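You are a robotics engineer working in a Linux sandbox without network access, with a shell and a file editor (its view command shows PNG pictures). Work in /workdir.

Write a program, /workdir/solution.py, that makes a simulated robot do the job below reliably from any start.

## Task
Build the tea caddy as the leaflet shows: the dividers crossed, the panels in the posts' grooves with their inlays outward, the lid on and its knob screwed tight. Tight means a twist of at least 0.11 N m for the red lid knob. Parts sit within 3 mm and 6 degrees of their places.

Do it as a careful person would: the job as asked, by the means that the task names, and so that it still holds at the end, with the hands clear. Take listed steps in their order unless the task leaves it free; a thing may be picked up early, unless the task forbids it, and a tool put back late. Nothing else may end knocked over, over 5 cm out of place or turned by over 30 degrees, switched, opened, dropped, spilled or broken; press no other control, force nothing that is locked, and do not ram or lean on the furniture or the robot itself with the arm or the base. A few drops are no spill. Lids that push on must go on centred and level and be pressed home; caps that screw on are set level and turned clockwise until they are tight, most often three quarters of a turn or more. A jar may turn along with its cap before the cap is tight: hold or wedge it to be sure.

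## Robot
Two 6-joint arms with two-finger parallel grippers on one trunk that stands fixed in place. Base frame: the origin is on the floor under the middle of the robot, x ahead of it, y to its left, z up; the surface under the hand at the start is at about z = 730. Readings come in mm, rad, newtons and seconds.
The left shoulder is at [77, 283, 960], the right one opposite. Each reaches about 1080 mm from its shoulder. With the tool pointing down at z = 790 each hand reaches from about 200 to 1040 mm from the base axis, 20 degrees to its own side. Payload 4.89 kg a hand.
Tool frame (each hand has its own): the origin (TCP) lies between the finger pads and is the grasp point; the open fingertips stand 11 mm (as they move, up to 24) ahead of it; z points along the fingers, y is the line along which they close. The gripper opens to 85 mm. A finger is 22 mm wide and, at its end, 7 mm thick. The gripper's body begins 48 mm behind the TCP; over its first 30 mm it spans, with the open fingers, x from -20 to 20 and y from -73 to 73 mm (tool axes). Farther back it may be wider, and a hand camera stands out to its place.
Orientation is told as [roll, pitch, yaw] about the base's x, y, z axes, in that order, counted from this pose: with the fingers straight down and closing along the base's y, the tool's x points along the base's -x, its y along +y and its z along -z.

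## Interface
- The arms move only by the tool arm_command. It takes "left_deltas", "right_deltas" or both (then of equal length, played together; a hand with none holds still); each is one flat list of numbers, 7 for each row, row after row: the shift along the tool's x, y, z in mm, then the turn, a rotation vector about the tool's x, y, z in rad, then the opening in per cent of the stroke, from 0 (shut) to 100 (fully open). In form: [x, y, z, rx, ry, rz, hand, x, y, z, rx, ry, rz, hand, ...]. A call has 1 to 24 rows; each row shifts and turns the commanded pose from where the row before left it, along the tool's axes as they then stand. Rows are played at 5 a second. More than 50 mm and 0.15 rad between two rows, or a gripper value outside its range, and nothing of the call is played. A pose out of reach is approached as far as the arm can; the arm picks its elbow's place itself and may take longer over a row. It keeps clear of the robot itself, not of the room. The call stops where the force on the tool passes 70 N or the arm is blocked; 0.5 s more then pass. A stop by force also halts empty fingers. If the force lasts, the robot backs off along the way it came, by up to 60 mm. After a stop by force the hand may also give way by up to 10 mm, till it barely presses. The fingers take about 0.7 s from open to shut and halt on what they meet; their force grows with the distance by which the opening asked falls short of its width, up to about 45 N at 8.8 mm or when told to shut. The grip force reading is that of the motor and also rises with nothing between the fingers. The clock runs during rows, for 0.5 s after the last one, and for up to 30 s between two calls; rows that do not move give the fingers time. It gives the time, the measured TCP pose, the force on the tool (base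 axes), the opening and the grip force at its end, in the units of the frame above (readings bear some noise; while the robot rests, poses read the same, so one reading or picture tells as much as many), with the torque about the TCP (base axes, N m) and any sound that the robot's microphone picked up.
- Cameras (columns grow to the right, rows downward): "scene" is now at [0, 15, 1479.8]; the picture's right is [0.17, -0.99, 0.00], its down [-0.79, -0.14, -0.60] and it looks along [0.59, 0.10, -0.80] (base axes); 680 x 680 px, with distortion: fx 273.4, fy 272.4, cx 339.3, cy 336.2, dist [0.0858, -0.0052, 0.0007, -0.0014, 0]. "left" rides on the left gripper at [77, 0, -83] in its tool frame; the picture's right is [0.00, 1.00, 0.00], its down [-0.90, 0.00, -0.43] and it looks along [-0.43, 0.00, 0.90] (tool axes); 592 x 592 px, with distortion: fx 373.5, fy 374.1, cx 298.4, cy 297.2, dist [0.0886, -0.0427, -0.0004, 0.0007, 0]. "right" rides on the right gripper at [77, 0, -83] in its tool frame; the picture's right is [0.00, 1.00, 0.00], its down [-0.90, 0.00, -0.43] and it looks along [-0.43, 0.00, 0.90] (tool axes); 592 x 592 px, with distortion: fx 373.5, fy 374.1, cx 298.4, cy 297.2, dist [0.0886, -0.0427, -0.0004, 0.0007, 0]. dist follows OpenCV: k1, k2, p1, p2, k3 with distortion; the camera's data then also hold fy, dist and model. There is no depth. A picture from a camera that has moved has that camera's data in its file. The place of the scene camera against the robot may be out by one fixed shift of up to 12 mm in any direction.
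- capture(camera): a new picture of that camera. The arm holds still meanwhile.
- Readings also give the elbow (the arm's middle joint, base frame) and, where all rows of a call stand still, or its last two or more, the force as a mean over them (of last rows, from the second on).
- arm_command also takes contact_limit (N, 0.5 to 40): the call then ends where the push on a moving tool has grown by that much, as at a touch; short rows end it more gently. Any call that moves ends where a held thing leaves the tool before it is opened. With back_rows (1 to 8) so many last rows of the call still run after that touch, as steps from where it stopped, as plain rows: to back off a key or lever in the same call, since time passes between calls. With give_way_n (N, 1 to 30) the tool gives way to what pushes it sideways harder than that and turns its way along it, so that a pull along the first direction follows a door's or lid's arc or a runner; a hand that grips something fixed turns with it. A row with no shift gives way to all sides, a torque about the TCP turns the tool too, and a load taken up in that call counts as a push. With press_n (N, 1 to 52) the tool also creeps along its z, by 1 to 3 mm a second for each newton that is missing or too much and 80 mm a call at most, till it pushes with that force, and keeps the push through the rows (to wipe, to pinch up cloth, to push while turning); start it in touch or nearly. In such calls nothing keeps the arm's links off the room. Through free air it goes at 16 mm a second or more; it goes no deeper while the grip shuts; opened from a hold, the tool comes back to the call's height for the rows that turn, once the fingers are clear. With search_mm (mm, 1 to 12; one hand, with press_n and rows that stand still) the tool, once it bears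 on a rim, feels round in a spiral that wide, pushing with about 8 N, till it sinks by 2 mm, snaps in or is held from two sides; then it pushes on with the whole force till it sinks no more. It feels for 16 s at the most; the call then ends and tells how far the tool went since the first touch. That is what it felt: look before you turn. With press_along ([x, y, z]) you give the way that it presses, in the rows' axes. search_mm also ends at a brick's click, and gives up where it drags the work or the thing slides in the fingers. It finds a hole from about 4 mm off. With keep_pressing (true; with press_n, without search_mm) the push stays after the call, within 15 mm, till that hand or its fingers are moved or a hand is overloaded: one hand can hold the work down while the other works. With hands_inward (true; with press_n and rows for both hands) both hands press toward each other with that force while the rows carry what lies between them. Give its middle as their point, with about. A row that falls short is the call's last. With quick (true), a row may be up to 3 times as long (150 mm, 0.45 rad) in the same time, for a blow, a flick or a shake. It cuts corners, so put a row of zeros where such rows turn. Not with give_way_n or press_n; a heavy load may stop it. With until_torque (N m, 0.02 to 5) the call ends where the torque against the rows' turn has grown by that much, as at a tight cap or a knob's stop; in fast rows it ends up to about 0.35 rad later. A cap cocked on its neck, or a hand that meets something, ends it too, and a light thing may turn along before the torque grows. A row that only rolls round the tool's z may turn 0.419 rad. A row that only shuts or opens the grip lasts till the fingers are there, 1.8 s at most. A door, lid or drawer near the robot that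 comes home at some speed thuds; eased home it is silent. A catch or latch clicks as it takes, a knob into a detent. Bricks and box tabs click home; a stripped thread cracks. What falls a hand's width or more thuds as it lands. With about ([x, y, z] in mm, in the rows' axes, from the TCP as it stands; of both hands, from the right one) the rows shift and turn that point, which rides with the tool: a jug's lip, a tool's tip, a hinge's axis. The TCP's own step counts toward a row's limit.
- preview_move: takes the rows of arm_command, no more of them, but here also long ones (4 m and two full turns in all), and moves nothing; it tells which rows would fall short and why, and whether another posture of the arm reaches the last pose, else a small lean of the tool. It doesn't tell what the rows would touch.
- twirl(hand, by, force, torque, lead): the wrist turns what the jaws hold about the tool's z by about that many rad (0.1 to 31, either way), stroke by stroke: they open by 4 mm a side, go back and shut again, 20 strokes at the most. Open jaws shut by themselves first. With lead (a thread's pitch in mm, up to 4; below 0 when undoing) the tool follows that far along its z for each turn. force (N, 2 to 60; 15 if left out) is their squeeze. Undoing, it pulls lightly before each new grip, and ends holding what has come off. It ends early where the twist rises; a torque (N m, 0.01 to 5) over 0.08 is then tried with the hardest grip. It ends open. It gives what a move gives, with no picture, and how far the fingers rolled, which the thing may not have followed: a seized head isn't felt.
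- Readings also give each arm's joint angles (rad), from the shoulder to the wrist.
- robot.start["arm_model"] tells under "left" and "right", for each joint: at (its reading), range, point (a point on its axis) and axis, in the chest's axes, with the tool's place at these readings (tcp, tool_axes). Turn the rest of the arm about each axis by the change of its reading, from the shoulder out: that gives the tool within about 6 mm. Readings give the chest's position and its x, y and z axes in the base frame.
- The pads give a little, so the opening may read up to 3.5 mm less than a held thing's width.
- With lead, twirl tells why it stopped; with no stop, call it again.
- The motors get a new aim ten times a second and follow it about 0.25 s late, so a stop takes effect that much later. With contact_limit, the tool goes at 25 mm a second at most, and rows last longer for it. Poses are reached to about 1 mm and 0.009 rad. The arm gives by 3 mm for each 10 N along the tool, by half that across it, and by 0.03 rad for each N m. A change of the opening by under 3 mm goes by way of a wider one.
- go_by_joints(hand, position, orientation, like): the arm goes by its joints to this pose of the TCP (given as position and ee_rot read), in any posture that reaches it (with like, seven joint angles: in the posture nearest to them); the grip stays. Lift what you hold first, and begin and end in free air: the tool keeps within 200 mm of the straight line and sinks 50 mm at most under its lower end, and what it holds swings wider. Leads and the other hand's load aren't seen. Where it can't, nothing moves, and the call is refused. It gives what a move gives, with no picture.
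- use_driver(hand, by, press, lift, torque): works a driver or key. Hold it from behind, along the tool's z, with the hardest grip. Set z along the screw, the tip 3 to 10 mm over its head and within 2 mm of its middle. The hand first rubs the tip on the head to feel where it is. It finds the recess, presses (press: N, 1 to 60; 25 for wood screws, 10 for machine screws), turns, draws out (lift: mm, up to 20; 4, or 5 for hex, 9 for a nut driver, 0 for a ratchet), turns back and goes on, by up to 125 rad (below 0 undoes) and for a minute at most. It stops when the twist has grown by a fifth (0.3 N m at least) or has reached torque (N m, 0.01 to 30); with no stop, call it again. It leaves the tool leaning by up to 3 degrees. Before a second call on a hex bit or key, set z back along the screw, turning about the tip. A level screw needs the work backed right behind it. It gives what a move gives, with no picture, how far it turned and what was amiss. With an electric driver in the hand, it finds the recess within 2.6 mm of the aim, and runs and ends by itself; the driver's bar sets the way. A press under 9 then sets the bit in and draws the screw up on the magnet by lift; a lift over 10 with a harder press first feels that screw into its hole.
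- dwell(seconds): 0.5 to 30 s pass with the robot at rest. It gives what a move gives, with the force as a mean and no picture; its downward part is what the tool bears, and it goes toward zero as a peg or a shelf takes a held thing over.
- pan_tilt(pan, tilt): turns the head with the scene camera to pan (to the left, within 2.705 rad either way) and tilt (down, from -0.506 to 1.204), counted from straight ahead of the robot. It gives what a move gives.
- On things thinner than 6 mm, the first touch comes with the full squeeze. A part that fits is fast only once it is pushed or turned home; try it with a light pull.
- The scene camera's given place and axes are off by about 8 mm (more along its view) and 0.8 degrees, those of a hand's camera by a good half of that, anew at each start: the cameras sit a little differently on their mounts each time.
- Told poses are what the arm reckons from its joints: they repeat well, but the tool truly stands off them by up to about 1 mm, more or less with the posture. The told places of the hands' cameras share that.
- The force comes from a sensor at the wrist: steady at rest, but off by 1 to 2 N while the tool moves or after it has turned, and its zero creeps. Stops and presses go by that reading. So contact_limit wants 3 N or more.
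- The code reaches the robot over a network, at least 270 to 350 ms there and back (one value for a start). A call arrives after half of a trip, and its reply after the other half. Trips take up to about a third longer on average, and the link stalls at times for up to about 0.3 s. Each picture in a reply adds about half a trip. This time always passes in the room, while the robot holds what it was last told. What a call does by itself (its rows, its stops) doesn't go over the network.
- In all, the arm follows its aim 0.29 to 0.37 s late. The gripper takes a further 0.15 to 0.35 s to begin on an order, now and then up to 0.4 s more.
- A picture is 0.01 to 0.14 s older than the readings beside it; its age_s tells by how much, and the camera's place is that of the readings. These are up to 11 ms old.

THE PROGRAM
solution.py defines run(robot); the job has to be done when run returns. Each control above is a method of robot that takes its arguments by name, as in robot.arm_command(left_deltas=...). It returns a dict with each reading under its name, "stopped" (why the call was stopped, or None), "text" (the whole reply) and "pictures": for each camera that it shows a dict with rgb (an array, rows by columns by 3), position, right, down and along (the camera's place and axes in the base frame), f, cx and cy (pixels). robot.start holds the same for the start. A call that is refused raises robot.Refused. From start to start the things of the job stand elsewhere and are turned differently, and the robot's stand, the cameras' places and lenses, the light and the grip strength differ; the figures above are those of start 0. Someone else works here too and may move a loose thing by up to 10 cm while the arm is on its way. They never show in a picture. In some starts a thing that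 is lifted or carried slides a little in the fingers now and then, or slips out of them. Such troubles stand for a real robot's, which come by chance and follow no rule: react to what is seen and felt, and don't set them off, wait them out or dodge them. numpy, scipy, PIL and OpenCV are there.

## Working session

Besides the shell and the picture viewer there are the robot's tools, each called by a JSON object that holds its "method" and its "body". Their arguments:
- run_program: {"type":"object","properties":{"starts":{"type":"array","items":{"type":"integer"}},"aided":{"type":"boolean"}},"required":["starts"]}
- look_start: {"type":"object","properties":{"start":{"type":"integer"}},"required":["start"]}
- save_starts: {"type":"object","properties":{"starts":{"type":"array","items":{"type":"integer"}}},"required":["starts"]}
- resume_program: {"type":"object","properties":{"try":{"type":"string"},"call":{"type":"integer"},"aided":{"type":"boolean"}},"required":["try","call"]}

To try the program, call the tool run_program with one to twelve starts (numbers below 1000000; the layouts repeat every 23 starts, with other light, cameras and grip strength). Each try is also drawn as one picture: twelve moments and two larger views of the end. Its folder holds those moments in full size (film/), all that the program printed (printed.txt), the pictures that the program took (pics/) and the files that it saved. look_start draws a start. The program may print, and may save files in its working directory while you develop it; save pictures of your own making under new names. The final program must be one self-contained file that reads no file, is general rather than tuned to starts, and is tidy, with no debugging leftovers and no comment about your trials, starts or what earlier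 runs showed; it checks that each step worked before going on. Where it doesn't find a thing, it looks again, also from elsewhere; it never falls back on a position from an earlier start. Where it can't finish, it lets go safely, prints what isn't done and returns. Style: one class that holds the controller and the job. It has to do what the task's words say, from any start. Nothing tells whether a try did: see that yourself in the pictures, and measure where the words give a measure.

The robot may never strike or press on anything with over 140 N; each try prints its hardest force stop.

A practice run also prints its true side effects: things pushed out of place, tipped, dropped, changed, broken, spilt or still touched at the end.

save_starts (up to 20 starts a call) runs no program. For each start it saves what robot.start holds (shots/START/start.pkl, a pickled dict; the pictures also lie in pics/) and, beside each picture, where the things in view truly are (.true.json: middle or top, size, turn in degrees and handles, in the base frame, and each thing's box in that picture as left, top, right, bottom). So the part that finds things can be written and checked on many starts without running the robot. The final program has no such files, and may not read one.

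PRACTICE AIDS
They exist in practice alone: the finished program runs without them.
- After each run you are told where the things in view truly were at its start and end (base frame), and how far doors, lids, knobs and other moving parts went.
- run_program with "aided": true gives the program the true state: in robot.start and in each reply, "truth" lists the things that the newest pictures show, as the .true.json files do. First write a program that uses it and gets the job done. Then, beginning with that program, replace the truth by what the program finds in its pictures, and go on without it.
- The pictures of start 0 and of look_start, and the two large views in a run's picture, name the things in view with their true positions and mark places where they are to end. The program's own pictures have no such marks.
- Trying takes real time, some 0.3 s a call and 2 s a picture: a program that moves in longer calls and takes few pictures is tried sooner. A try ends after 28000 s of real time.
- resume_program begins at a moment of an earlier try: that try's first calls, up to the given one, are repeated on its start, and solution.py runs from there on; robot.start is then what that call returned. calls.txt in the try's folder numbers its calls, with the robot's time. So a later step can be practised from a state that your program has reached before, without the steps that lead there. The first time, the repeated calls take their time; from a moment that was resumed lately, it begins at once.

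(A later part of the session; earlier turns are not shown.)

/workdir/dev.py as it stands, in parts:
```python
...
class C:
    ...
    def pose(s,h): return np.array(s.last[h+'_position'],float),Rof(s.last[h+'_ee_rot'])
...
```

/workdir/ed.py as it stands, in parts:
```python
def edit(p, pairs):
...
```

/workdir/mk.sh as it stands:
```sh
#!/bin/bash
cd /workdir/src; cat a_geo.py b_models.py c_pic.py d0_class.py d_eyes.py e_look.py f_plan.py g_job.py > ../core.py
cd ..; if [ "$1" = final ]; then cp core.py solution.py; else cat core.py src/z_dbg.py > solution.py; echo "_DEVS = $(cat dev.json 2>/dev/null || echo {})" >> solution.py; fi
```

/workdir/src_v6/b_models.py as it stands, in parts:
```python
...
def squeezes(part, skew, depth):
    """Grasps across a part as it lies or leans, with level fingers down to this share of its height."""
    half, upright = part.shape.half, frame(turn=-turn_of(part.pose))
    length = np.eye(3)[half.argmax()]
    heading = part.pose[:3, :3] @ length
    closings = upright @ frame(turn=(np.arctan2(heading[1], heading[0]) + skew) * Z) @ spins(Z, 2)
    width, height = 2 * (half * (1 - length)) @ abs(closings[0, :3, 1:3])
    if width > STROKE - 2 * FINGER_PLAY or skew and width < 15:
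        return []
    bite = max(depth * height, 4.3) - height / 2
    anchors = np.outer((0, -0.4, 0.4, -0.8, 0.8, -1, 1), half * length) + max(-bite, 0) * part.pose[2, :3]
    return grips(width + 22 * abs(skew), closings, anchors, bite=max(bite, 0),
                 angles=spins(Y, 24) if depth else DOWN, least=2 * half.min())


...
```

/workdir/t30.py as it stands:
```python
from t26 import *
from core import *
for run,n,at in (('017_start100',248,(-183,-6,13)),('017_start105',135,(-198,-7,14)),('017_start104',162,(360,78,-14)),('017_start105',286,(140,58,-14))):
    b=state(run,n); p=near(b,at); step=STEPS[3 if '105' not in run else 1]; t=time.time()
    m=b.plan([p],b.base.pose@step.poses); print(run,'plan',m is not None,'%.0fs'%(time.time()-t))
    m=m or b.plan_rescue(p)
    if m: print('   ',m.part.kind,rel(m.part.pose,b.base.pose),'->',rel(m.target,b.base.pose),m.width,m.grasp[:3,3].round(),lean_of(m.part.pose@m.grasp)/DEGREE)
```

```bash
cd /workdir; cat src/f_plan.py src/g_job.py
```

```text
    # ------------------------------------------------------------ planning

    def strain(self, tools):
        """How awkward the TCP poses are; infinite where the arm or the grasp won't do."""
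        low, high = arm_at(tools, self.side), arm_at(moved(tools, 100 * Z), self.side)
        able = low.able & high.able & (lean_of(tools) < 50 * DEGREE) & (abs(tools[..., 2, 1]) < 0.35)
        cost = (4 * lean_of(tools) + 0.2 * abs(low.roll) + 3 * np.maximum(abs(low.roll) - 2.6, 0)
                + 0.03 * np.maximum(high.reach - 785, 0))
        return np.where(able, cost, np.inf)

    def has_room(self, part, pose, grasp, width, margin):
        """Whether the hand, open and shut, is clear of everything with the part at this pose."""
        tool, solids = pose @ grasp, self.solids(part)
        spread, shut = tool @ finger_boxes(min(width + 2 * FINGER_PLAY, STROKE)), tool @ finger_boxes(width)
        hand, own = tool @ HAND_BOXES, pose @ part.shape.boxes
        floor, others, fingers = solids[:2], solids[2:], np.vstack([spread, shut])
        return (clearance(fingers, others, 5) > margin
                and clearance(fingers, floor, 2) > 1 and clearance(np.vstack([spread, hand]), own, 2) > 1
                and clearance(np.vstack([hand, link_boxes(tool, self.side)]), solids) > 2 + 2 * margin)

    def holds(self, part, pose, options, final):
        """Those of the grasps that suit the part at this pose, with their costs.

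        The choice gets more random each time the fingers miss the part.
        """
        tools = pose @ np.reshape([grip.pose for grip in options], (-1, 4, 4))
        level = abs(tools[:, 2, 1]) * [grip.width for grip in options] < 4
        keep = np.flatnonzero(level & (lean_of(tools) < (10 if final else 50) * DEGREE))
        options, tools = [options[i] for i in keep], tools[keep]
        if not options:
            return options, tools, np.zeros(0)
        tips = heights(tools[:, None] @ np.array([finger_boxes(grip.width)[0] for grip in options])[:, None])
        own = pose @ part.shape.boxes
        floor = heights(own)[0].min() - clearance(own, self.base.pose @ JIG.boxes[:2], 0)
        lift = np.maximum(floor + 1.7 - tips[0][:, 0], 0)
        tools = moved(tools, np.outer(lift, Z))
        anchors = np.array([grip.anchor for grip in options]) @ pose[:3, :3].T
        costs = (self.strain(tools) + norm(anchors[:, :2], axis=1) / 20 - anchors[:, 2] / 30 + lift / 10
                 + [grip.width / 40 + self.random.uniform(0, 3 * part.misses) for grip in options])
        return options, inv(pose) @ tools, costs

    def moves(self, part, pose, targets, options, margin, final=False, chance=0):
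        """Ways to take the part from this pose to the targets, one for each target, best first.

        chance mixes up the order of the targets.
        """
        options, grasps, costs = self.holds(part, pose, options, final)
        usable = np.argsort(costs)[:min(np.isfinite(costs).sum(), 150)]
        if not len(usable) or not len(targets):
            return
        tools = targets @ grasps[usable, None]
        total = costs[usable, None] + self.strain(tools) + self.random.uniform(0, chance, len(targets))
        if final:
            total[lean_of(tools) > 10 * DEGREE] = np.inf
        free, served = {}, set()
        for flat in np.argsort(total, axis=None)[:min(np.isfinite(total).sum(), 3000)]:
            row, target = divmod(flat, len(targets))
            grasp, grip = grasps[usable[row]], options[usable[row]]
            if row not in free:
                free[row] = self.has_room(part, pose, grasp, grip.width, margin)
            if (free[row] and target not in served
                    and self.has_room(part, targets[target], grasp, grip.width, margin)):
                served.add(target)
                yield Record(part=part, grasp=grasp, width=grip.width, least=grip.least,
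                             target=targets[target], final=final, cost=total[row, target])

    def level_room(self, points):
        """How far the points are from the board's edge, or from the outskirts of the table."""
        local = placed(inv(self.base.pose), points)
        return np.minimum(abs(beyond(BOARD, local)), -beyond(TABLE, local) - 50)

    def room_round(self, bulk, solids, most):
        """How far a box is from other things and from steps in the ground."""
        level = self.level_room(placed(bulk, grid(*[np.linspace(-1, 1, 9)] * 3))).min()
        return min(level + 2, clearance(bulk[None], solids[2:], most))

    def rests(self, part, attitudes=None):
        """Poses in which the part can be put down for a while, on the roomiest places in reach."""
        half, solids, places = part.shape.half, self.solids(part), self.ground(20)
        reach = arm_at(frame(places + 60 * Z) @ DOWN, self.side).reach
        places, reach = places[abs(reach - 520) < 250], reach[abs(reach - 520) < 250]
        room = [clearance(frame(place)[None] @ box(1, 1, (1, 70)), solids[2:], 90) for place in places]
        worth = np.minimum(room, self.level_room(places) + 20) - ((reach - 540) / 50) ** 2
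        lying = np.array([frame(Z * (abs(turn[2, :3]) @ half), turn_of(turn))
                          for turn in attitudes or [UP[up] for up in part.shape.stands]])
        poses = []
        for _ in range(5):
            spot = places[worth.argmax()]
            worth[norm(places - spot, axis=1) < 70] = -np.inf
            if len(poses) < 50 * len(lying):
                poses += [pose for pose in frame(spot) @ products(spins(Z, 24), lying)
                          if self.room_round(pose @ box(*half), solids, 13) > 12]
        return np.reshape(poses, (-1, 4, 4))

    def plan(self, parts, goals):
        """The first move of the shortest chain that takes one of the parts to a goal, or None."""
        def turnovers(part, poses):
            """The least number of rests that the part needs to come to stand as at the goal."""
            upright = np.max(poses[..., 2, :3] @ goals[:, 2, :3].T, -1)
            flat = (part.kind in RACKS) & (abs(poses[..., 2, 1]) > 0.7)
            return np.where(flat, 2, np.round(1 - upright))

        def first_move(part, pose, depth, margin):
            options = GRIPS[part.kind]
            if turnovers(part, pose) > depth:
                return None
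            if not depth:
                options = [grip for grip in options if grip.final]
                return next(self.moves(part, pose, goals, options, margin, final=True), None)
            if id(part) not in rests:
                rests[id(part)] = self.rests(part)
            targets = rests[id(part)][turnovers(part, rests[id(part)]) < depth]
            moves = self.moves(part, pose, targets, options, margin, chance=depth - 1)
            for move in islice(moves, 40 // depth):
                if first_move(part, move.target, depth - 1, margin):
                    return move
            return None

        rests = {}
        for depth, margin in product(range(4), (4, 1.5)):
            if found := [move for part in parts if (move := first_move(part, part.pose, depth, margin))]:
                return min(found, key=lambda move: move.cost)
        return None

    def plan_rescue(self, part):
        """A move that takes a leaning or hemmed-in part, or else a neighbour, to free ground; or None."""
        own = part.pose @ part.shape.boxes
        neighbours = [other for other in self.others(part, self.base, self.leaflet)
                      if not other.step and clearance(own, other.pose @ other.shape.boxes) < 12]
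        for thing in (part, *neighbours):
            targets = self.rests(thing, [thing.pose])
            for depth, skew in product((1.1, 0.9, 0.7, 0.35, 0), SKEWS):
                options = squeezes(thing, skew, depth)
                if move := next(self.moves(thing, thing.pose, targets, options, 1.5, chance=1), None):
                    return move
        return None

    def plan_drag(self, part):
        """The TCP's poses on a straight way along which a fingertip can slide the part clear."""
        solids, bulk = self.solids(part), part.pose @ box(*part.shape.half)
        top = part.pose[:3, 3] + Z * np.min(part.shape.half / (abs(part.pose[2, :3]) + 1e-9))
        tools = frame(top) @ spins(Z, 12) @ DOWN @ frame(-fingertip(0) * Z)
        hand, options = np.vstack([finger_boxes(0), HAND_BOXES]), []
        for way in (self.base.pose @ spins(Z, 24))[:, :3, 0]:
            for length in range(10, 220, 10):
                if clearance(moved(bulk, length * way + 2 * Z)[None], solids) < -1:
                    break
                worth = self.room_round(moved(bulk, length * way - 3 * Z), solids, 35) - length / 20
                options.append((worth, np.outer(np.arange(0, length + 1, 5), way)))
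        options = sorted((option for option in options if len(option[1]) > 5), key=lambda option: -option[0])
        for (_, shifts), tool in product(options[:60], tools[np.argsort(self.strain(tools))]):
            path = moved(tool, shifts)
            if np.isfinite(self.strain(path)).all() and clearance(products(path[::2], hand), solids) > 1:
                return path
        raise Mishap(f"no way was found to grasp the {part.kind}")
    # ------------------------------------------------------------ handling

    def measure_held(self, by_base):
        """See how the held part lies between the fingers: it may have slid down, but not up."""
        part, view = self.held, self.look(by_base)
        part.pose, spin = self.tool @ part.first_grip, 0.04 * (part is self.lid)
        slid = self.track(part, view, (0.8, 0.3, 0.3, 0.003, 0.012, 0.002 + spin), (3, 0, 3, 0, 0.05, spin),
                          self.tool[:3, :3], placed(self.tool, part.taken_at[None])[0, 2] + 1.5)
        part.grip = inv(self.tool) @ part.pose
        if slid:
            part.first_grip = part.grip
        return view

    def pick(self, move):
        """Look at the part once more from above, then grasp it."""
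        part, self.opening = move.part, STROKE
        self.travel(part.pose @ move.grasp)
        expected, part.sure, self.astray = part.pose, False, part
        self.track(part, self.look(), (1.5, 1.5, 0.3, 0.005, 0.005, 0.03), (3, 3, 0, 0, 0, 0.04))
        if not part.seen or gap_between(part.pose, expected)[0] > 6:
            part.pose = expected
            raise Mishap(f"the {part.kind} has moved")
        target, part.misses = part.pose @ move.grasp, part.misses + 1
        self.opening = min(move.width + 2 * FINGER_PLAY, STROKE)
        above = moved(target, Z * round(self.tool[2, 3] - target[2, 3]))
        self.glide([*tool_line(self.tool, above, self.side)] + [above] * 4)
        self.approach(target)
        self.grip(0)
        if not move.least - 3.5 < self.gap < move.width + 2.5:
            self.grip(move.width + 2 * FINGER_PLAY)
            raise Mishap(f"the fingers missed the {part.kind}")
        part.least, part.width, part.misses, self.held = move.least, move.width, 0, part
        part.grip = inv(move.grasp)
        part.grip[[0, 2], 3] = (inv(self.tool) @ part.pose)[[0, 2], 3]
        part.first_grip, part.taken_at = part.grip, part.grip[:3, 3]

    def approach(self, target):
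        """Bring the open fingers down round a part, feeling for anything in their way."""
        depth = round(self.tool[2, 3] - target[2, 3])
        count = max(depth // 5, 1)
        shifts = np.round(np.outer(np.arange(1, count + 1) / count, -depth * Z)
                          + (target[:3, 3] - self.tool[:3, 3]) * (1, 1, 0))
        if self.play(moved(self.tool, shifts), contact_limit=7) and self.tool[2, 3] > target[2, 3] + 3:
            raise Mishap("the fingers met something on the way down")

    def drag(self, part):
        """Slide a part that cannot be grasped where it lies onto free ground."""
        part.sure, part.misses, self.astray = False, 0, part
        path, self.opening = self.plan_drag(part), 0.0
        self.travel(path[0])
        depth = round(self.tool[2, 3] - path[0, 2, 3])
        if not self.lower([5] * (depth // 5 - 2) + [2] * 10, 4):
            raise Mishap(f"the fingertips missed the {part.kind}")
        start, way = self.tool, path[-1, :3, 3] - path[0, :3, 3]
        shifts = np.round(np.outer(np.arange(0, norm(way), 2), unit(way)))
        self.play(moved(start, shifts - 2 * Z), contact_limit=15)
        part.pose = moved(part.pose, self.tool[:3, 3] - start[:3, 3])
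        self.get_clear()

    def height_over(self, goal):
        """How far the held part's lowest point is above the goal's."""
        boxes = self.held.shape.boxes
        return heights(self.held.pose @ boxes)[0].min() - heights(goal @ boxes)[0].min()

    def align(self, goal, height, tries=4):
        """Put the held part's lower end over the goal, trading half degrees against millimetres."""
        part, aim = self.held, moved(goal, height * Z)
        keys = CORNERS * np.minimum(part.shape.half, (50, 50, np.inf))
        keys = keys[np.argsort(keys @ goal[2, :3])[:4]]
        for _ in range(tries):
            turns = np.round(turn_of(aim @ inv(part.pose)) / TURN_STEP) + grid(*[(-1, 0, 1)] * 3)
            turns = np.vstack([np.zeros(3), turns * TURN_STEP])
            poses = moved(self.tool, turn=turns) @ part.grip
            errors = placed(aim, keys) - placed(poses, keys)
            shifts = np.round(errors.mean(1))
            shifts[0] = 0
            left = (errors - shifts[:, None]) * (1, 1, 0.15)
            costs = np.sqrt(dot(left, left).mean(1)) + 10 * norm(turn_of(aim @ inv(poses)), axis=1)
            costs[0] -= 0.1
            best = costs.argmin()
            if best == 0:
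                break
            self.glide(tool_line(self.tool, moved(self.tool, shifts[best], turns[best]), self.side))

    def sink(self, goal, height, limit):
        """Go down to a height over the goal, slowly at both ends; return whether it was stopped."""
        depth = round(self.height_over(goal) - height)
        fast = max(depth - 8, 0) // 3
        steps = [1] * min(depth, 6) + [3] * fast + [1] * (depth - 6 - 3 * fast)
        return bool(steps) and self.lower(steps, limit)

    def enter(self, aim, gate, below, view):
        """Take the held part past a narrow opening, gate mm over its goal, and on to below.

        aim gives that goal from the newest view, which is also returned.
        """
        for hop in HOPS:
            goal = aim(view)
            self.align(moved(goal, goal[:3, :2] @ hop), gate + 2.5)
            if not self.sink(goal, below, 5) or self.height_over(goal) < max(gate - 6, gate / 2):
                return view
            self.rise(3)
            view = self.measure_held(True)
        raise Mishap(f"the {self.held.kind} does not go in")

    def bring(self, goal, height, by_base):
        """Carry the held part to a height over the goal; return the view from there."""
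        self.travel(goal @ inv(self.held.grip))
        self.measure_held(by_base)
        self.align(goal, self.height_over(goal), tries=1)
        depth = round(self.height_over(goal) - height)
        if self.lower([5] * (depth // 5) + [depth % 5], 7):
            raise Mishap(f"the {self.held.kind} met something on the way down")
        return self.measure_held(by_base)

    def seat(self, goal):
        """Lower the held part until it bears on its seat."""
        for limit in (5, 8, 12):
            self.sink(goal, -5, limit)
            if self.height_over(goal) < 1.2:
                break
        if not -4.5 < self.height_over(goal) < 6:
            raise Mishap(f"the {self.held.kind} does not reach its seat")

    def release(self):
        self.held = None
        self.grip(self.gap + 2 * FINGER_PLAY)
        self.get_clear()
        self.grip(STROKE)

    def put_down(self, rest, highest=20):
        """Leave the held part on level ground.

        A plate that is to stand on its end is set plumb, and calms down between barely open fingers.
        """
        part = self.held
        if part.kind in RACKS and abs(rest[2, 0]) > 0.999:
            self.bring(rest, 12, False)
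            self.align(rest, 6)
            self.seat(rest)
            self.opening = self.gap + 4
            self.glide([self.tool] * 8)
        else:
            self.travel(rest @ inv(part.grip))
            depth = round(self.height_over(rest))
            self.lower([5] * (depth // 5 - 2) + [2] * 12, 7)
            if self.height_over(rest) > highest:
                raise Mishap(f"the {part.kind} met something on the way down")
        self.release()
        part.pose = rest

    def put_aside(self):
        """Put the held part down wherever the present grasp allows."""
        part = self.held
        rests, grasp = np.vstack([self.rests(part), self.rests(part, [part.pose])]), inv(part.grip)
        costs = self.strain(rests @ grasp) + self.random.uniform(0, 0.5, len(rests))
        for rest in rests[np.argsort(costs)[:np.isfinite(costs).sum()]]:
            if self.has_room(part, rest, grasp, max(self.gap, part.width), 1.5):
                return self.put_down(rest, np.inf)
        raise Mishap(f"there is no place to put the {part.kind} down")

    def withdraw(self):
        """Let go of what is held, on whatever lies below it, and take the hand away."""
        if self.held:
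            self.lower([4] * int((self.held.pose[2, 3] - SURFACE) / 4 + 2), 6)
            self.release()
        if self.leaflet.pose is not None:
            self.get_clear()
        self.park()

    # ------------------------------------------------------------ the job

    def across_slots(self, view, goal):
        """Where an upper divider must start, to meet the slots of the lower ones as they stand."""
        ends = []
        for part in self.parts:
            if part.kind == "divider" and part.step and not part.step.crossing:
                part.pose = part.goal
                self.fit(part, [view], (0.7, 0.3, 0.1, 0.015, 0.002, 0.004), axes=part.pose[:3, :3],
                         radii=(4, 2, 2))
                slots = placed(inv(goal) @ part.pose, np.array([(-19, 0, 0), (19, 0, 0)]))
                ends.append(slots[abs(slots[:, 1]).argmin(), :2])
        (x0, y0), (x1, y1) = ends
        return goal @ frame(((x0 + x1) / 2, (y0 + y1) / 2, 0), Z * 0.6 * (y1 - y0) / (x1 - x0))

    def insert(self, goal, step):
        """Take the held part through the step's openings, or just straighten it if it is in."""
        distance, angle = gap_between(self.held.pose, goal)
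        if distance < 8 and angle < 0.3 and abs(self.height_over(goal)) < 2:
            self.rise(2)
            self.measure_held(True)
            self.align(goal, 2)
        else:
            view = self.bring(goal, step.gates[0] + 5, True)
            for gate, below in zip(step.gates, step.gates[1:]):
                view = self.enter(lambda view: self.across_slots(view, goal), gate, below + 2.5, view)
            self.enter(lambda _: goal, step.gates[-1], 1, view)
        self.seat(goal)
        self.release()

    def knob_seat(self, turn):
        return frame(placed(self.lid.pose, KNOB_SEAT[None])[0], turn_of(turn))

    def start_thread(self, goal):
        """Set the held knob on the stud; it has taken once the lid hangs from it."""
        lid = self.lid
        view = self.bring(self.knob_seat(goal), THREAD + 9, False)
        for hop in HOPS[::2]:
            self.fit(lid, [view], (1, 1, 0.5, 0.003, 0.003, 0.01), radii=(5, 3, 2))
            resting = lid.pose = frame([*lid.pose[:2, 3], lid.goal[2, 3]], turn_of(lid.pose) * Z)
            thread = moved(self.knob_seat(goal), THREAD * Z)
            self.align(moved(thread, [*1.5 * hop, 0]), 5)
            self.sink(thread, -4, 5)
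            self.rise(5)
            self.settle(lid, [self.look()], (1, 1, 3, 0.02, 0.02, 0.02), (1, 1, 2, 0.03, 0.03, 0.03),
                        count=900)
            hangs, lid.pose = lid.pose[2, 3] > resting[2, 3] + 2.2, resting
            if hangs:
                return self.lower([1] * 10, 5)
            view = self.measure_held(False)
        raise Mishap("the knob does not take on its stud")

    def screw_on(self, goal):
        """Set the held knob on the lid's stud, turn it until it is tight and return its seat."""
        if gap_between(self.held.pose, self.knob_seat(goal))[0] > THREAD + 1:
            self.start_thread(goal)
        self.held, upright = None, self.tool
        for _ in range(6):
            self.reading = self.robot.twirl(hand=self.hand, by=9, force=20, torque=TWIST, lead=PITCH)
            self.opening = self.gap
            if "torque" in (self.reading["stopped"] or ""):
                self.get_clear()
                self.settle(self.lid, [self.look(by_base=True)], (3, 3, 0, 0, 0, 0.15),
                            (1, 1, 0.3, 0.003, 0.003, 0.02), count=1500)
                return self.knob_seat(goal)
            shift = np.round(upright[:3, 3] - self.tool[:3, 3]) * (1, 1, 0)
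            self.glide([moved(self.tool, shift, np.cross(self.tool[:3, 2], upright[:3, 2]))])
        raise Mishap("the knob does not get tight")

    def sits(self, part, goal, views):
        """Whether the part, as just measured, is at its goal and the right way round."""
        distance, angle = gap_between(part.pose, goal)
        *others, own = [self.fit(part, views, radii=()) for part.pose in part.pose @ part.shape.alike[::-1]]
        return (part.seen and distance < (1.2 if part.kind == "divider" else 2)
                and (angle < 3.5 * DEGREE or part is self.knob) and all(score < own + 5 for score in others))

    def check(self, part, goal):
        """See that the part sits at its goal; if that is in doubt, look again from two sides."""
        part.pose = goal
        views = [self.look(by_base=True)]
        self.track(part, views[0], (1, 1, 0.4, 0.01, 0.01, 0.03), (2, 2, 1, 0.02, 0.02, 0.08))
        if not self.sits(part, goal, views):
            part.pose = goal
            views = self.side_views(part, 200)
            self.settle(part, views, (2, 2, 2, 0.04, 0.04, 0.08), (2, 2, 2, 0.05, 0.05, 0.1), count=600)
            if not self.sits(part, goal, views):
                raise Mishap(f"the {part.kind} does not sit right")

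    def choose(self, step):
        """The parts that may serve for the step: first one that lies on the base, last upturned ones."""
        astray = self.astray
        if astray and not astray.sure:
            self.find(astray)
        loose = [part for part in self.parts
                 if part.kind == step.kind and not part.step and part.pose is not None]
        if not loose:
            self.look_round()
            raise Mishap(f"no {step.kind} was in sight")
        on_base = [part for part in loose if gap_between(part.pose, self.base.pose)[0] < 160]
        upright = [part for part in loose if np.max(step.poses[:, 2, :3] @ part.pose[2, :3]) > -0.7]
        return on_base or upright or loose

    def advance(self, step):
        """One move toward the step's end: a closer look, a change of grasp or the fitting itself."""
        self.get_clear()
        if self.held:
            return self.put_aside()
        parts = self.choose(step)
        move = self.plan(parts, self.base.pose @ step.poses)
        part = move.part if move else parts[self.random.integers(len(parts))]
        if not part.sure:
            return self.find(part)
        if part.misses > 2 or not (move := move or self.plan_rescue(part)):
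            return self.drag(part)
        self.pick(move)
        if not move.final:
            return self.put_down(move.target)
        if part is self.knob:
            self.check(part, self.screw_on(move.target))
        else:
            self.insert(move.target, step)
            self.check(part, move.target)
        part.step, part.goal, self.astray = step, move.target, None

    def done(self, step):
        return any(part.step is step for part in self.parts)

    def install(self, step):
        """Do one step of the leaflet, through as many moves and mishaps as it takes."""
        mishaps = 0
        for _ in range(40):
            try:
                self.advance(step)
            except (Mishap, self.robot.Refused) as mishap:
                print(f"{step.name}: {mishap}")
                mishaps += 1
            if self.done(step):
                return
            if mishaps > 9:
                break
        raise Mishap(f"gave up on {step.name}")

    def square_lid(self):
        """Tightening the knob may turn the lid along; if so, lift it by its boss and set it back."""
        lid, knob = self.lid, self.knob
        lid.shape = Record(**vars(lid.shape))
        lid.shape.boxes = np.vstack([lid.shape.boxes, frame(KNOB_SEAT) @ knob.shape.boxes])
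        knob.pose = None
        try:
            self.check(lid, lid.goal)
        except Mishap:
            step, lid.step, lid.sure = lid.step, None, lid.seen
            self.install(step)

    def build(self):
        self.find_board()
        views = self.circle_base() + self.sweep()
        self.calibrate(views)
        self.take_stock(views)
        for step in STEPS:
            self.install(step)
        self.square_lid()

    def run(self):
        for work in (self.build, self.withdraw):
            try:
                work()
            except Exception as trouble:
                print(f"Stopped: {trouble}")
        undone = [step.name for step in STEPS if not self.done(step)]
        print("Not done: " + ", ".join(undone) if undone else "The caddy is built.")


def run(robot):
    CaddyBuilder(robot).run()
```

```bash
cd /workdir; python3 - <<'E'
from ed import edit
edit('b_models.py', [("""    anchors = np.outer((0, -0.4, 0.4, -0.8, 0.8, -1, 1), half * length) + max(-bite, 0) * part.pose[2, :3]
""","""    shares = (0, -0.4, 0.4, -0.8, 0.8) + (-1, 1) * bool(width < 15 or not depth)
    anchors = np.outer(shares, half * length) + max(-bite, 0) * part.pose[2, :3]
""")])
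E
echo '{}' > dev.json; ./mk.sh; export OMP_NUM_THREADS=1; timeout 500 python3 t30.py 2>&1 | tail -20; cat src/z_dbg.py | head -140
```

```text
017_start100 plan False 1s
    panel [-185.09    3.05   11.65] [ 0.07 -0.11 -0.17] -> [240.   258.     3.11] [ -0.03  -0.14 -90.17] 7.064363845703251 [ 0.  0. 47.] 1.4787793334710982e-06
017_start105 plan False 1s
    divider [-198.59   -6.85   14.04] [   0.      1.05 -179.52] -> [140.    58.     4.03] [ -0.41  -0.7  120.47] 5.469613538834297 [55. -0. 15.] 0.0
017_start104 plan True 1s
    divider [360.02  77.99 -13.92] [-72.93  63.53 -63.41] -> [180.   -2.   39.5] [ 90.71 -52.4   90.71] 40.0 [ -9. -23.  -0.] 44.98293419353832
017_start105 plan True 0s
    divider [140.45  59.03 -13.65] [ 75.7  -58.38 -58.24] -> [160.  -42.   39.5] [ 80.19 -61.52  80.19] 40.0 [16. 23. -0.] 44.975486203726504


# ---------------------------------------------------------------- development only
import pickle as _pk, time as _time, traceback as _tb
cv2.setNumThreads(1)
np.set_printoptions(precision=2, suppress=True, linewidth=220)
_LOG = [None]
_DEV, DROPS, ALL, MOCK = {}, {}, STEPS, False
def L(*a):
    print(*a, file=_LOG[0], flush=True)
class _Rec:
    def __init__(s, robot, keep=True):
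        s._r, s.start, s.Refused, s.n, s.t = robot, robot.start, robot.Refused, 0, 0
        s._f = open('calls.pkl', 'wb') if keep else None
        if keep: _pk.dump(robot.start, s._f)
    def __getattr__(s, name):
        def call(**k):
            r = getattr(s._r, name)(**k); s.n += 1; s.t = r.get('time', s.t); s.truth = r.get('truth')
            if s._f: _pk.dump((name, k, r), s._f); s._f.flush()
            extra = [l for l in r.get('text', '').split('\n') if l and not l.startswith(('left', 'right', 'time', 'chest', 'head', 'stopped', 'truth', 'pic'))]
            if name != 'capture' and (extra or name == 'twirl'): L('      #%d %s' % (s.n, name), r.get('stopped'), extra[:4])
            return r
        return call
class Dbg(CaddyBuilder):
    def rel(s, T, G=None):
        D = inv(s.base.pose if G is None else G) @ T
        return '%s %s' % (D[:3, 3].round(2), (turn_of(D) / DEGREE).round(2))
    def tag(s): return '#%d t%.0f cpu%.0f' % (s.robot.n, s.robot.t, _time.process_time())
    def play(s, poses, **o):
        try: r = super().play(poses, **o)
        finally:
            rd = s.reading
            if 'contact_limit' in o or rd['stopped']:
                L('     ', s.tag(), 'play', len(poses), o, 'F', rd[s.hand + '_force'], 'gap', s.gap, (rd['stopped'] or '')[:70], 'held ' + s.rel(s.held.pose, s.G) if s.held and hasattr(s, 'G') else 'tool ' + s.rel(s.tool, poses[-1]))
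        return r
    def look(s, by_base=False):
        v = super().look(by_base); v.n = s.robot.n
        if by_base: L('     ', s.tag(), 'sway', v.sway * [1, 1, 1, 1e3, 1e3, 1e3])
        return v
    def tr(s, part):
        T = [t for t in getattr(s.robot, 'truth', None) or [] if part.kind in t['name'] and ('knob' in t['name']) == (part.kind == 'knob')]
        if not T or part.pose is None: return ''
        t = min(T, key=lambda t: norm(part.pose[:3, 3] - t['centre']))
        return 'TRUTH d %s yaw %s tilt %s' % ((part.pose[:3, 3] - t['centre']).round(1), t['yaw'], t['tilt'])
    def fit(s, thing, views, *a, **k):
        r = super().fit(thing, views, *a, **k); s.sc = r; return r
    def track(s, part, view, *a):
        b = part.pose; r = super().track(part, view, *a); n = len(s.outline(part, view))
        L('    ', s.tag(), 'track', part.kind, s.rel(part.pose, b), 'seen', part.seen, 'SHIFT' * int(r), 'n', n, 'q %.2f' % (edge_score(view, smooth(view), part.pose[None], s.outline(part, view))[0] / max(n, 1)), s.tr(part))
        s.snap(part, [view], b); return r
    def snap(s, part, views, before=None):
        if s.robot._f:
            with open('fits.pkl', 'ab') as f:
                _pk.dump([(v.n, part.kind, project(v, placed(part.pose, s.outline(part, v)[:, :3])).astype(np.float32), project(v, placed(s.base.pose, s.outline(s.base, v)[:, :3])).astype(np.float32)) for v in views], f)
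    def recognise(s, part, polls, poses):
        super().recognise(part, polls, poses); views = [p.view for p in polls]
        V = sorted(views, key=lambda v: -len(s.outline(part, v)))[:4]; n = sum(len(s.outline(part, v)) for v in V); q = sum(edge_score(v, smooth(v), part.pose[None], s.outline(part, v))[0] for v in V) / max(n, 1)
        L('    ', s.tag(), 'recognise', part.kind, len(poses), s.rel(part.pose), 'up', part.pose[2, :3], 'seen', part.seen, 'q %.2f c %.2f' % (q, colour_score(part.shape, part.pose[None], polls)[0]), s.tr(part))
        if len(views) < 7: s.snap(part, views)
    def calibrate(s, views):
        super().calibrate(views); L(s.tag(), 'calib', s.base.pose[:3, 3], turn_of(s.base.pose) / DEGREE, s.mount * [1, 1, 1, 1e3, 1e3, 1e3], 'sway', np.abs([v.sway for v in views]).max(0) * [1, 1, 1, 1e3, 1e3, 1e3])
    def take_stock(s, views):
        super().take_stock(views); L(s.tag(), 'stock: missing', [p.kind for p in s.parts if p.pose is None], 'leaflet', (inv(s.base.pose) @ s.leaflet.pose)[:2, 3])
    def pick(s, m):
        t = m.part.pose @ m.grasp; g = m.target @ m.grasp
        L('  ', s.tag(), 'pick', m.part.kind, s.rel(m.part.pose), 'final' if m.final else 'REST ' + s.rel(m.target), 'w', m.width, 'tcp', m.grasp[:3, 3].round(), 'lean %.0f>%.0f roll %.0f>%.0f reach %.0f>%.0f' % (lean_of(t) / DEGREE, lean_of(g) / DEGREE, arm_at(t, s.side).roll / DEGREE, arm_at(g, s.side).roll / DEGREE, arm_at(t, s.side).reach, arm_at(g, s.side).reach))
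        s.picks = getattr(s, 'picks', 0) + 1; super().pick(m); L('     ', s.tag(), 'gap', s.gap)
    def bring(s, goal, *a):
        s.G = goal; return super().bring(goal, *a)
    def put_down(s, goal, *a):
        s.G = goal; return super().put_down(goal, *a)
    def drag(s, part):
        L('  ', s.tag(), 'DRAG', part.kind, s.rel(part.pose)); super().drag(part); L('  ', s.tag(), 'dragged to', s.rel(part.pose))
    def settle(s, part, views, *a, **k):
        b = part.pose; r = super().settle(part, views, *a, **k)
        if part is s.lid and s.held is s.knob: L('    ', s.tag(), 'lid test', s.rel(part.pose, b), s.tr(part)); s.snap(part, views)
        return r
    def plan(s, parts, goals):
        t = _time.process_time(); m = super().plan(parts, goals)
        if m is None or _time.process_time() - t > 3: L('  ', s.tag(), 'plan', m is not None, '%.0fs' % (_time.process_time() - t))
        return m
    def find(s, part):
        super().find(part)
        if _DEV.get('drag') and part.sure and part.kind in RACKS and abs(part.pose[2, 1]) > 0.9:
            _DEV['drag'] -= 1; part.misses = 3; L('  ', s.tag(), 'TEST force drag')
    def plan_rescue(s, part):
        m = super().plan_rescue(part); L('  ', s.tag(), 'RESCUE', m is not None); return m
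    def travel(s, goal):
        n = getattr(s, 'stepno', -1)
        if s.held and n in DROPS and not MOCK:
            f = DROPS.pop(n); s.get_clear(); end = s.lifted(goal); path = tool_line(s.tool, moved(s.tool, (end[:3, 3] - s.tool[:3, 3]) * f[0] + s.base.pose[:3, :3] @ (*f[1:], 0)), s.side)
            s.glide(path); L('  ', s.tag(), 'TEST DROP at', s.rel(s.held.pose)); h, s.held = s.held, None
            s.opening = s.gap + 12; s.glide(tool_line(s.tool, moved(s.tool, unit((end[:3, 3] - s.tool[:3, 3]) * (1, 1, 0)) * 45), s.side)); s.grip(0); s.held = h
        super().travel(goal)
    def insert(s, goal, step):
        s.G = goal; return super().insert(goal, step)
    def seat(s, goal):
        super().seat(goal); L('    ', s.tag(), 'seated', s.rel(s.held.pose, goal))
    def align(s, goal, h, tries=4):
        n = s.robot.n; super().align(goal, h, tries)
        low = np.array([[0, 0, -np.sign(goal[2, 2]) * s.held.shape.half[2]]])
        L('     ', s.tag(), 'align', s.robot.n - n, s.rel(s.held.pose, s.G), 'foot', placed(inv(s.G) @ s.held.pose, low)[0, :2], 'aim', (inv(s.G) @ goal)[:2, 3])
    def check(s, part, goal):
        try: super().check(part, goal)
        finally: L('    ', s.tag(), 'check', s.rel(part.pose, goal), part.seen)
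    def install(s, step):
        s.stepno = next(i for i, t in enumerate(ALL) if t is step); L(s.tag(), '==', s.stepno, step.name)
        if s.stepno > _DEV.get('upto', 99): raise Mishap('dev end')
        super().install(step)
    def build(s):
        try: super().build()
        except Exception: L(_tb.format_exc()); raise
    def advance(s, step):
        try: super().advance(step)
        except Exception as e:
            L('  ', s.tag(), 'MISHAP', repr(e)); raise
    def make_view(s, picture, mount):
        if s.robot._f:
            with open('state.pkl', 'ab') as f: _pk.dump((s.robot.n, s.side, s.mount, s.base.pose, s.leaflet.pose, s.board_tint, [(p.kind, p.pose, p is s.held, getattr(p, 'first_grip', None), p.step and p.step.name) for p in s.parts]), f)
        return super().make_view(picture, mount)
def run(robot, keep=True, log='log.txt'):
    _LOG[0] = open(log, 'w')
    _DEV.update(_DEVS.get('%.0f' % robot.start['left_position'][0], _DEVS.get('any', {}))); DROPS.update({int(k): v for k, v in _DEV.get('drops', {}).items()}); L('dev', _DEV)
    if _DEV.get('random'):
        g = np.random.default_rng(int(abs(robot.start['left_position'][0]) * 10))
        for k in [*g.choice(4, 2, replace=False), *g.choice([8, 9, 10, 11], 2, replace=False), g.choice([4, 5, 6, 7])][:_DEV['random']]:
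            DROPS[int(k)] = [float(round(g.choice([g.uniform(0, 0.15), g.uniform(0, 1), g.uniform(0.85, 1)], p=[.4, .45, .15]), 2)), 0, 0]
        L(DROPS)
    b = Dbg(_Rec(robot, keep))
    try: b.run()
    except Exception:
        L(_tb.format_exc()); print(_tb.format_exc()[-300:])
    L(b.tag(), 'END', [st.name for st in STEPS if not b.done(st)])
    return b
```

{"method": "run_program", "body": {"starts": [200,201,202,203,204,205]}}

```text
start 200: the program ran to its end; ended at 1258 s after 574 calls; force stops 0; side effects: none; picture: runs/020_start200/film.png
truly, at the start (base frame, mm): grooved corner post middle [632.0, -507.0, 763.0], turned -111.0 degrees; inlaid side panel middle [895.0, -220.0, 767.0], turned -180.0 degrees; slotted divider middle [1035.0, -220.0, 759.0], turned -180.0 degrees; grooved corner post middle [801.0, -164.0, 763.0], turned 62.0 degrees; inlaid side panel middle [895.0, -288.0, 767.0], turned -180.0 degrees; slotted divider middle [1035.0, -288.0, 759.0], turned -180.0 degrees; grooved corner post middle [892.0, -468.0, 772.0], turned -13.0 degrees; inlaid side panel middle [895.0, -356.0, 767.0], turned -180.0 degrees; slotted divider middle [1035.0, -356.0, 759.0], turned -180.0 degrees; grooved corner post middle [363.0, -216.0, 772.0], turned -133.0 degrees; inlaid side panel middle [895.0, -424.0, 767.0], turned -180.0 degrees; slotted divider middle [1035.0, -424.0, 759.0], turned -180.0 degrees; veneered caddy lid middle [410.0, -372.0, 756.0], turned -63.0 degrees; red lid knob middle [509.0, -145.0, 745.0], turned 91.0 degrees; caddy leaflet middle [619.0, -685.0, 863.0], turned -165.0 degrees; caddy base middle [710.0, -285.0, 749.0], turned -180.0 degrees
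truly, at the end (base frame, mm): grooved corner post middle [650.0, -225.0, 778.0], turned -89.0 degrees; inlaid side panel middle [710.0, -225.0, 783.0], turned 180.0 degrees; slotted divider middle [691.0, -285.0, 775.0], turned 90.0 degrees; grooved corner post middle [770.0, -225.0, 778.0], turned -180.0 degrees; inlaid side panel middle [710.0, -345.0, 783.0], turned 0.0 degrees; slotted divider middle [710.0, -304.0, 775.0], turned -180.0 degrees; grooved corner post middle [650.0, -345.0, 778.0], turned 0.0 degrees; inlaid side panel middle [650.0, -285.0, 783.0], turned -90.0 degrees; slotted divider middle [710.0, -265.0, 775.0], turned 0.0 degrees; grooved corner post middle [770.0, -345.0, 778.0], turned 90.0 degrees; slotted divider middle [729.0, -285.0, 775.0], turned -90.0 degrees; veneered caddy lid middle [711.0, -284.0, 822.0], turned 0.0 degrees; red lid knob middle [711.0, -284.0, 848.0], turned 70.0 degrees; caddy leaflet middle [619.0, -685.0, 863.0], turned -165.0 degrees; caddy base middle [710.0, -285.0, 749.0], turned 180.0 degrees; caddy parts board middle [710.0, -325.0, 740.0], turned -180.0 degrees
a lower divider: the divider slipped out of the fingers
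an upper divider: the divider slipped out of the fingers
The caddy is built.

start 201: the program ran to its end; ended at 1224 s after 591 calls; force stops 0; side effects: none; picture: runs/020_start201/film.png
truly, at the start (base frame, mm): grooved corner post middle [711.0, -7.0, 772.0], turned -80.0 degrees; inlaid side panel middle [824.0, 371.0, 767.0], turned -135.0 degrees; slotted divider middle [923.0, 470.0, 759.0], turned -135.0 degrees; grooved corner post middle [797.0, -42.0, 763.0], turned 87.0 degrees; inlaid side panel middle [872.0, 323.0, 767.0], turned -135.0 degrees; slotted divider middle [971.0, 422.0, 759.0], turned -135.0 degrees; grooved corner post middle [634.0, -74.0, 772.0], turned 102.0 degrees; inlaid side panel middle [920.0, 275.0, 767.0], turned -135.0 degrees; slotted divider middle [1019.0, 374.0, 759.0], turned -135.0 degrees; grooved corner post middle [718.0, -62.0, 772.0], turned 86.0 degrees; inlaid side panel middle [968.0, 227.0, 767.0], turned -135.0 degrees; slotted divider middle [1067.0, 326.0, 759.0], turned -135.0 degrees; veneered caddy lid middle [552.0, 88.0, 756.0], turned 72.0 degrees; red lid knob middle [462.0, -31.0, 754.0], turned -92.0 degrees; caddy base middle [739.0, 194.0, 749.0], turned -135.0 degrees; caddy parts board middle [767.0, 166.0, 740.0], turned -135.0 degrees
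truly, at the end (base frame, mm): grooved corner post middle [739.0, 280.0, 778.0], turned -135.0 degrees; grooved corner post middle [654.0, 195.0, 778.0], turned -45.0 degrees; inlaid side panel middle [696.0, 152.0, 783.0], turned -46.0 degrees; inlaid side panel middle [696.0, 237.0, 783.0], turned -135.0 degrees; grooved corner post middle [739.0, 109.0, 778.0], turned 45.0 degrees; veneered caddy lid middle [739.0, 194.0, 822.0], turned 45.0 degrees; red lid knob middle [739.0, 194.0, 848.0], turned -76.0 degrees; rough oak board middle [679.0, -651.0, 791.0], turned 45.0 degrees
an upper divider: the divider slipped out of the fingers
a post: the post slipped out of the fingers
a panel: the panel slipped out of the fingers
The caddy is built.

start 202: the program ran to its end; ended at 936 s after 428 calls; force stops 0; side effects: none; picture: runs/020_start202/film.png
truly, at the start (base frame, mm): grooved corner post middle [754.0, -31.0, 772.0], turned 108.0 degrees; inlaid side panel middle [824.0, 371.0, 767.0], turned -135.0 degrees; slotted divider middle [923.0, 470.0, 759.0], turned -135.0 degrees; grooved corner post middle [629.0, 311.0, 763.0], turned 110.0 degrees; inlaid side panel middle [872.0, 323.0, 767.0], turned -135.0 degrees; slotted divider middle [971.0, 422.0, 759.0], turned -135.0 degrees; grooved corner post middle [754.0, 57.0, 772.0], turned 60.0 degrees; inlaid side panel middle [920.0, 275.0, 767.0], turned -135.0 degrees; slotted divider middle [1019.0, 374.0, 759.0], turned -135.0 degrees; grooved corner post middle [833.0, -8.0, 763.0], turned -42.0 degrees; inlaid side panel middle [968.0, 227.0, 767.0], turned -135.0 degrees; slotted divider middle [1067.0, 326.0, 759.0], turned -135.0 degrees; veneered caddy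 lid middle [529.0, 61.0, 756.0], turned -107.0 degrees; red lid knob middle [364.0, -32.0, 745.0], turned 81.0 degrees; caddy base middle [739.0, 194.0, 749.0], turned -135.0 degrees; caddy parts board middle [767.0, 166.0, 740.0], turned -135.0 degrees
truly, at the end (base frame, mm): grooved corner post middle [739.0, 109.0, 778.0], turned 45.0 degrees; inlaid side panel middle [697.0, 237.0, 783.0], turned -136.0 degrees; grooved corner post middle [740.0, 279.0, 778.0], turned -135.0 degrees; inlaid side panel middle [696.0, 152.0, 783.0], turned -45.0 degrees; grooved corner post middle [654.0, 195.0, 778.0], turned -45.0 degrees; veneered caddy lid middle [739.0, 195.0, 822.0], turned -135.0 degrees; red lid knob middle [739.0, 195.0, 848.0], turned 113.0 degrees; rough oak board middle [679.0, -651.0, 791.0], turned 45.0 degrees
The caddy is built.

start 203: the program ran to its end; ended at 1186 s after 608 calls; force stops 0; side effects: none; picture: runs/020_start203/film.png
truly, at the start (base frame, mm): grooved corner post middle [771.0, 420.0, 763.0], turned 144.0 degrees; inlaid side panel middle [824.0, 371.0, 767.0], turned -135.0 degrees; slotted divider middle [923.0, 470.0, 759.0], turned -135.0 degrees; grooved corner post middle [752.0, -57.0, 772.0], turned -110.0 degrees; inlaid side panel middle [872.0, 323.0, 767.0], turned -135.0 degrees; slotted divider middle [971.0, 422.0, 759.0], turned -135.0 degrees; grooved corner post middle [831.0, -49.0, 763.0], turned 37.0 degrees; inlaid side panel middle [920.0, 275.0, 767.0], turned -135.0 degrees; slotted divider middle [1019.0, 374.0, 759.0], turned -135.0 degrees; grooved corner post middle [733.0, 14.0, 772.0], turned -20.0 degrees; inlaid side panel middle [968.0, 227.0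, 767.0], turned -135.0 degrees; slotted divider middle [1067.0, 326.0, 759.0], turned -135.0 degrees; veneered caddy lid middle [575.0, 80.0, 756.0], turned 81.0 degrees; red lid knob middle [420.0, 16.0, 754.0], turned 97.0 degrees; caddy base middle [739.0, 194.0, 749.0], turned -135.0 degrees; caddy leaflet middle [941.0, -124.0, 863.0], turned -134.0 degrees
truly, at the end (base frame, mm): grooved corner post middle [739.0, 108.0, 778.0], turned 45.0 degrees; grooved corner post middle [740.0, 279.0, 778.0], turned -135.0 degrees; inlaid side panel middle [696.0, 236.0, 783.0], turned -136.0 degrees; inlaid side panel middle [697.0, 151.0, 783.0], turned -45.0 degrees; grooved corner post middle [654.0, 194.0, 778.0], turned -45.0 degrees; veneered caddy lid middle [739.0, 193.0, 822.0], turned 45.0 degrees; red lid knob middle [739.0, 193.0, 848.0], turned 110.0 degrees; rough oak board middle [679.0, -651.0, 791.0], turned 45.0 degrees
The caddy is built.

start 204: the program ran to its end; ended at 1086 s after 474 calls; force stops 0; side effects: none; picture: runs/020_start204/film.png
truly, at the start (base frame, mm): grooved corner post middle [817.0, -60.0, 741.0], turned 116.0 degrees; inlaid side panel middle [824.0, 371.0, 767.0], turned -135.0 degrees; slotted divider middle [923.0, 470.0, 759.0], turned -135.0 degrees; grooved corner post middle [594.0, 180.0, 772.0], turned 120.0 degrees; inlaid side panel middle [872.0, 323.0, 767.0], turned -135.0 degrees; slotted divider middle [971.0, 422.0, 759.0], turned -135.0 degrees; grooved corner post middle [605.0, 250.0, 763.0], turned -173.0 degrees; inlaid side panel middle [920.0, 275.0, 767.0], turned -135.0 degrees; slotted divider middle [1019.0, 374.0, 759.0], turned -135.0 degrees;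 grooved corner post middle [706.0, -53.0, 772.0], turned 20.0 degrees; inlaid side panel middle [968.0, 227.0, 767.0], turned -135.0 degrees; slotted divider middle [1067.0, 326.0, 759.0], turned -135.0 degrees; veneered caddy lid middle [539.0, 75.0, 756.0], turned 52.0 degrees; red lid knob middle [450.0, -122.0, 745.0], turned -23.0 degrees; caddy base middle [739.0, 194.0, 749.0], turned -135.0 degrees; caddy parts board middle [767.0, 166.0, 740.0], turned -135.0 degrees
truly, at the end (base frame, mm): grooved corner post middle [654.0, 195.0, 778.0], turned -45.0 degrees; inlaid side panel middle [696.0, 237.0, 783.0], turned -135.0 degrees; grooved corner post middle [739.0, 280.0, 778.0], turned -135.0 degrees; inlaid side panel middle [696.0, 152.0, 783.0], turned -45.0 degrees; grooved corner post middle [739.0, 109.0, 778.0], turned 45.0 degrees; veneered caddy lid middle [739.0, 194.0, 822.0], turned 45.0 degrees; red lid knob middle [739.0, 194.0, 848.0], turned 3.0 degrees; rough oak board middle [679.0, -651.0, 791.0], turned 45.0 degrees
The caddy is built.

start 205: the program ran to its end; ended at 1716 s after 746 calls; force stops 0; side effects: none; picture: runs/020_start205/film.png
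truly, at the start (base frame, mm): grooved corner post middle [1080.0, 262.0, 741.0], turned 58.0 degrees; inlaid side panel middle [788.0, 407.0, 767.0], turned -135.0 degrees; slotted divider middle [887.0, 506.0, 759.0], turned -135.0 degrees; grooved corner post middle [553.0, 312.0, 741.0], turned -122.0 degrees; inlaid side panel middle [837.0, 358.0, 767.0], turned -135.0 degrees; slotted divider middle [936.0, 457.0, 759.0], turned -135.0 degrees; grooved corner post middle [622.0, 378.0, 763.0], turned 48.0 degrees; inlaid side panel middle [885.0, 310.0, 767.0], turned -135.0 degrees; slotted divider middle [984.0, 409.0, 759.0], turned -135.0 degrees; grooved corner post middle [526.0, -78.0, 772.0], turned -112.0 degrees; inlaid side panel middle [933.0, 262.0, 767.0], turned -135.0 degrees; slotted divider middle [1032.0, 361.0, 759.0], turned -135.0 degrees; veneered caddy lid middle [576.0, 83.0, 756.0], turned 113.0 degrees; red lid knob middle [410.0, 132.0, 745.0], turned -87.0 degrees; caddy leaflet middle [909.0, -78.0, 863.0], turned -150.0 degrees; caddy base middle [704.0, 230.0, 749.0], turned -135.0 degrees
truly, at the end (base frame, mm): grooved corner post middle [619.0, 231.0, 778.0], turned -46.0 degrees; inlaid side panel middle [662.0, 273.0, 783.0], turned -136.0 degrees; grooved corner post middle [705.0, 315.0, 778.0], turned -136.0 degrees; inlaid side panel middle [661.0, 187.0, 783.0], turned -45.0 degrees; grooved corner post middle [703.0, 144.0, 778.0], turned 44.0 degrees; veneered caddy lid middle [705.0, 230.0, 822.0], turned -135.0 degrees; red lid knob middle [705.0, 230.0, 848.0], turned -62.0 degrees; rough oak board middle [643.0, -615.0, 791.0], turned 45.0 degrees
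an upper divider: the divider slipped out of the fingers
an upper divider: the divider slipped out of the fingers
an upper divider: the divider slipped out of the fingers
an upper divider: the fingers missed the divider
an upper divider: the fingers missed the divider
an upper divider: the fingers missed the divider
an upper divider: the divider slipped out of the fingers
an upper divider: the fingers missed the divider
a post: the post slipped out of the fingers
a post: the post slipped out of the fingers
The caddy is built.
```

```bash
cd /workdir; ls runs | tail -8; cat /tmp/f.sh; grep -h -E "MISHAP|RESCUE|DRAG|== " runs/020_start205/log.txt | cut -c1-170
```

```text
019_start106
019_start109
020_start200
020_start201
020_start202
020_start203
020_start204
020_start205
f () { 
    grep -E "== |MISHAP|TEST|DRAG|dragged|plan |stock|GAVE|pick |recognise|RESCUE|check" runs/$1/log.txt | awk -v a=$2 -v b=$3 '{ if (match($0,/#[0-9]+/)) n=substr($0,RSTART+1,RLENGTH-1)+0; if (n>=a && n<=b) print }' | sed -E "s/ t[0-9]+ cpu[0-9]+//; s/  +/ /g; s/\[ /[/g; s/ \]/]/g; s/([0-9]\.[0-9])[0-9]/\1/g; s/ roll.*//" | cut -c1-190
}
#31 t47 cpu15 == 0 a lower divider
#52 t98 cpu16 == 1 a lower divider
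#72 t131 cpu17 == 2 an upper divider
   #78 t143 cpu17 MISHAP Mishap('the divider slipped out of the fingers')
#109 t202 cpu24 == 3 an upper divider
   #115 t215 cpu24 MISHAP Mishap('the divider slipped out of the fingers')
   #150 t311 cpu44 MISHAP Mishap('the divider slipped out of the fingers')
   #164 t346 cpu53 MISHAP Mishap('the fingers missed the divider')
   #179 t381 cpu59 MISHAP Mishap('the fingers missed the divider')
   #194 t415 cpu65 MISHAP Mishap('the fingers missed the divider')
   #203 t434 cpu71 DRAG divider [253.38 -32.19   1.03] [-72.16  64.28 -64.46]
   #218 t481 cpu89 RESCUE True
   #224 t505 cpu89 MISHAP Mishap('the divider slipped out of the fingers')
   #254 t585 cpu129 RESCUE True
   #260 t603 cpu129 MISHAP Mishap('the fingers missed the divider')
   #269 t620 cpu135 RESCUE False
   #269 t620 cpu135 DRAG divider [271.79 -31.19 -13.79] [-61.34  80.41 -80.31]
#360 t820 cpu157 == 4 a post
   #371 t841 cpu159 MISHAP Mishap('the post slipped out of the fingers')
#416 t925 cpu173 == 5 a post
#459 t1022 cpu188 == 6 a post
   #467 t1043 cpu188 MISHAP Mishap('the post slipped out of the fingers')
#521 t1166 cpu215 == 7 a post
   #525 t1174 cpu217 RESCUE True
#583 t1324 cpu240 == 8 a panel
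#606 t1364 cpu241 == 9 a panel
#629 t1403 cpu241 == 10 a panel
#652 t1444 cpu242 == 11 a panel
#674 t1482 cpu243 == 12 the lid
#696 t1520 cpu244 == 13 the knob
#729 t1688 cpu247 == 12 the lid
```

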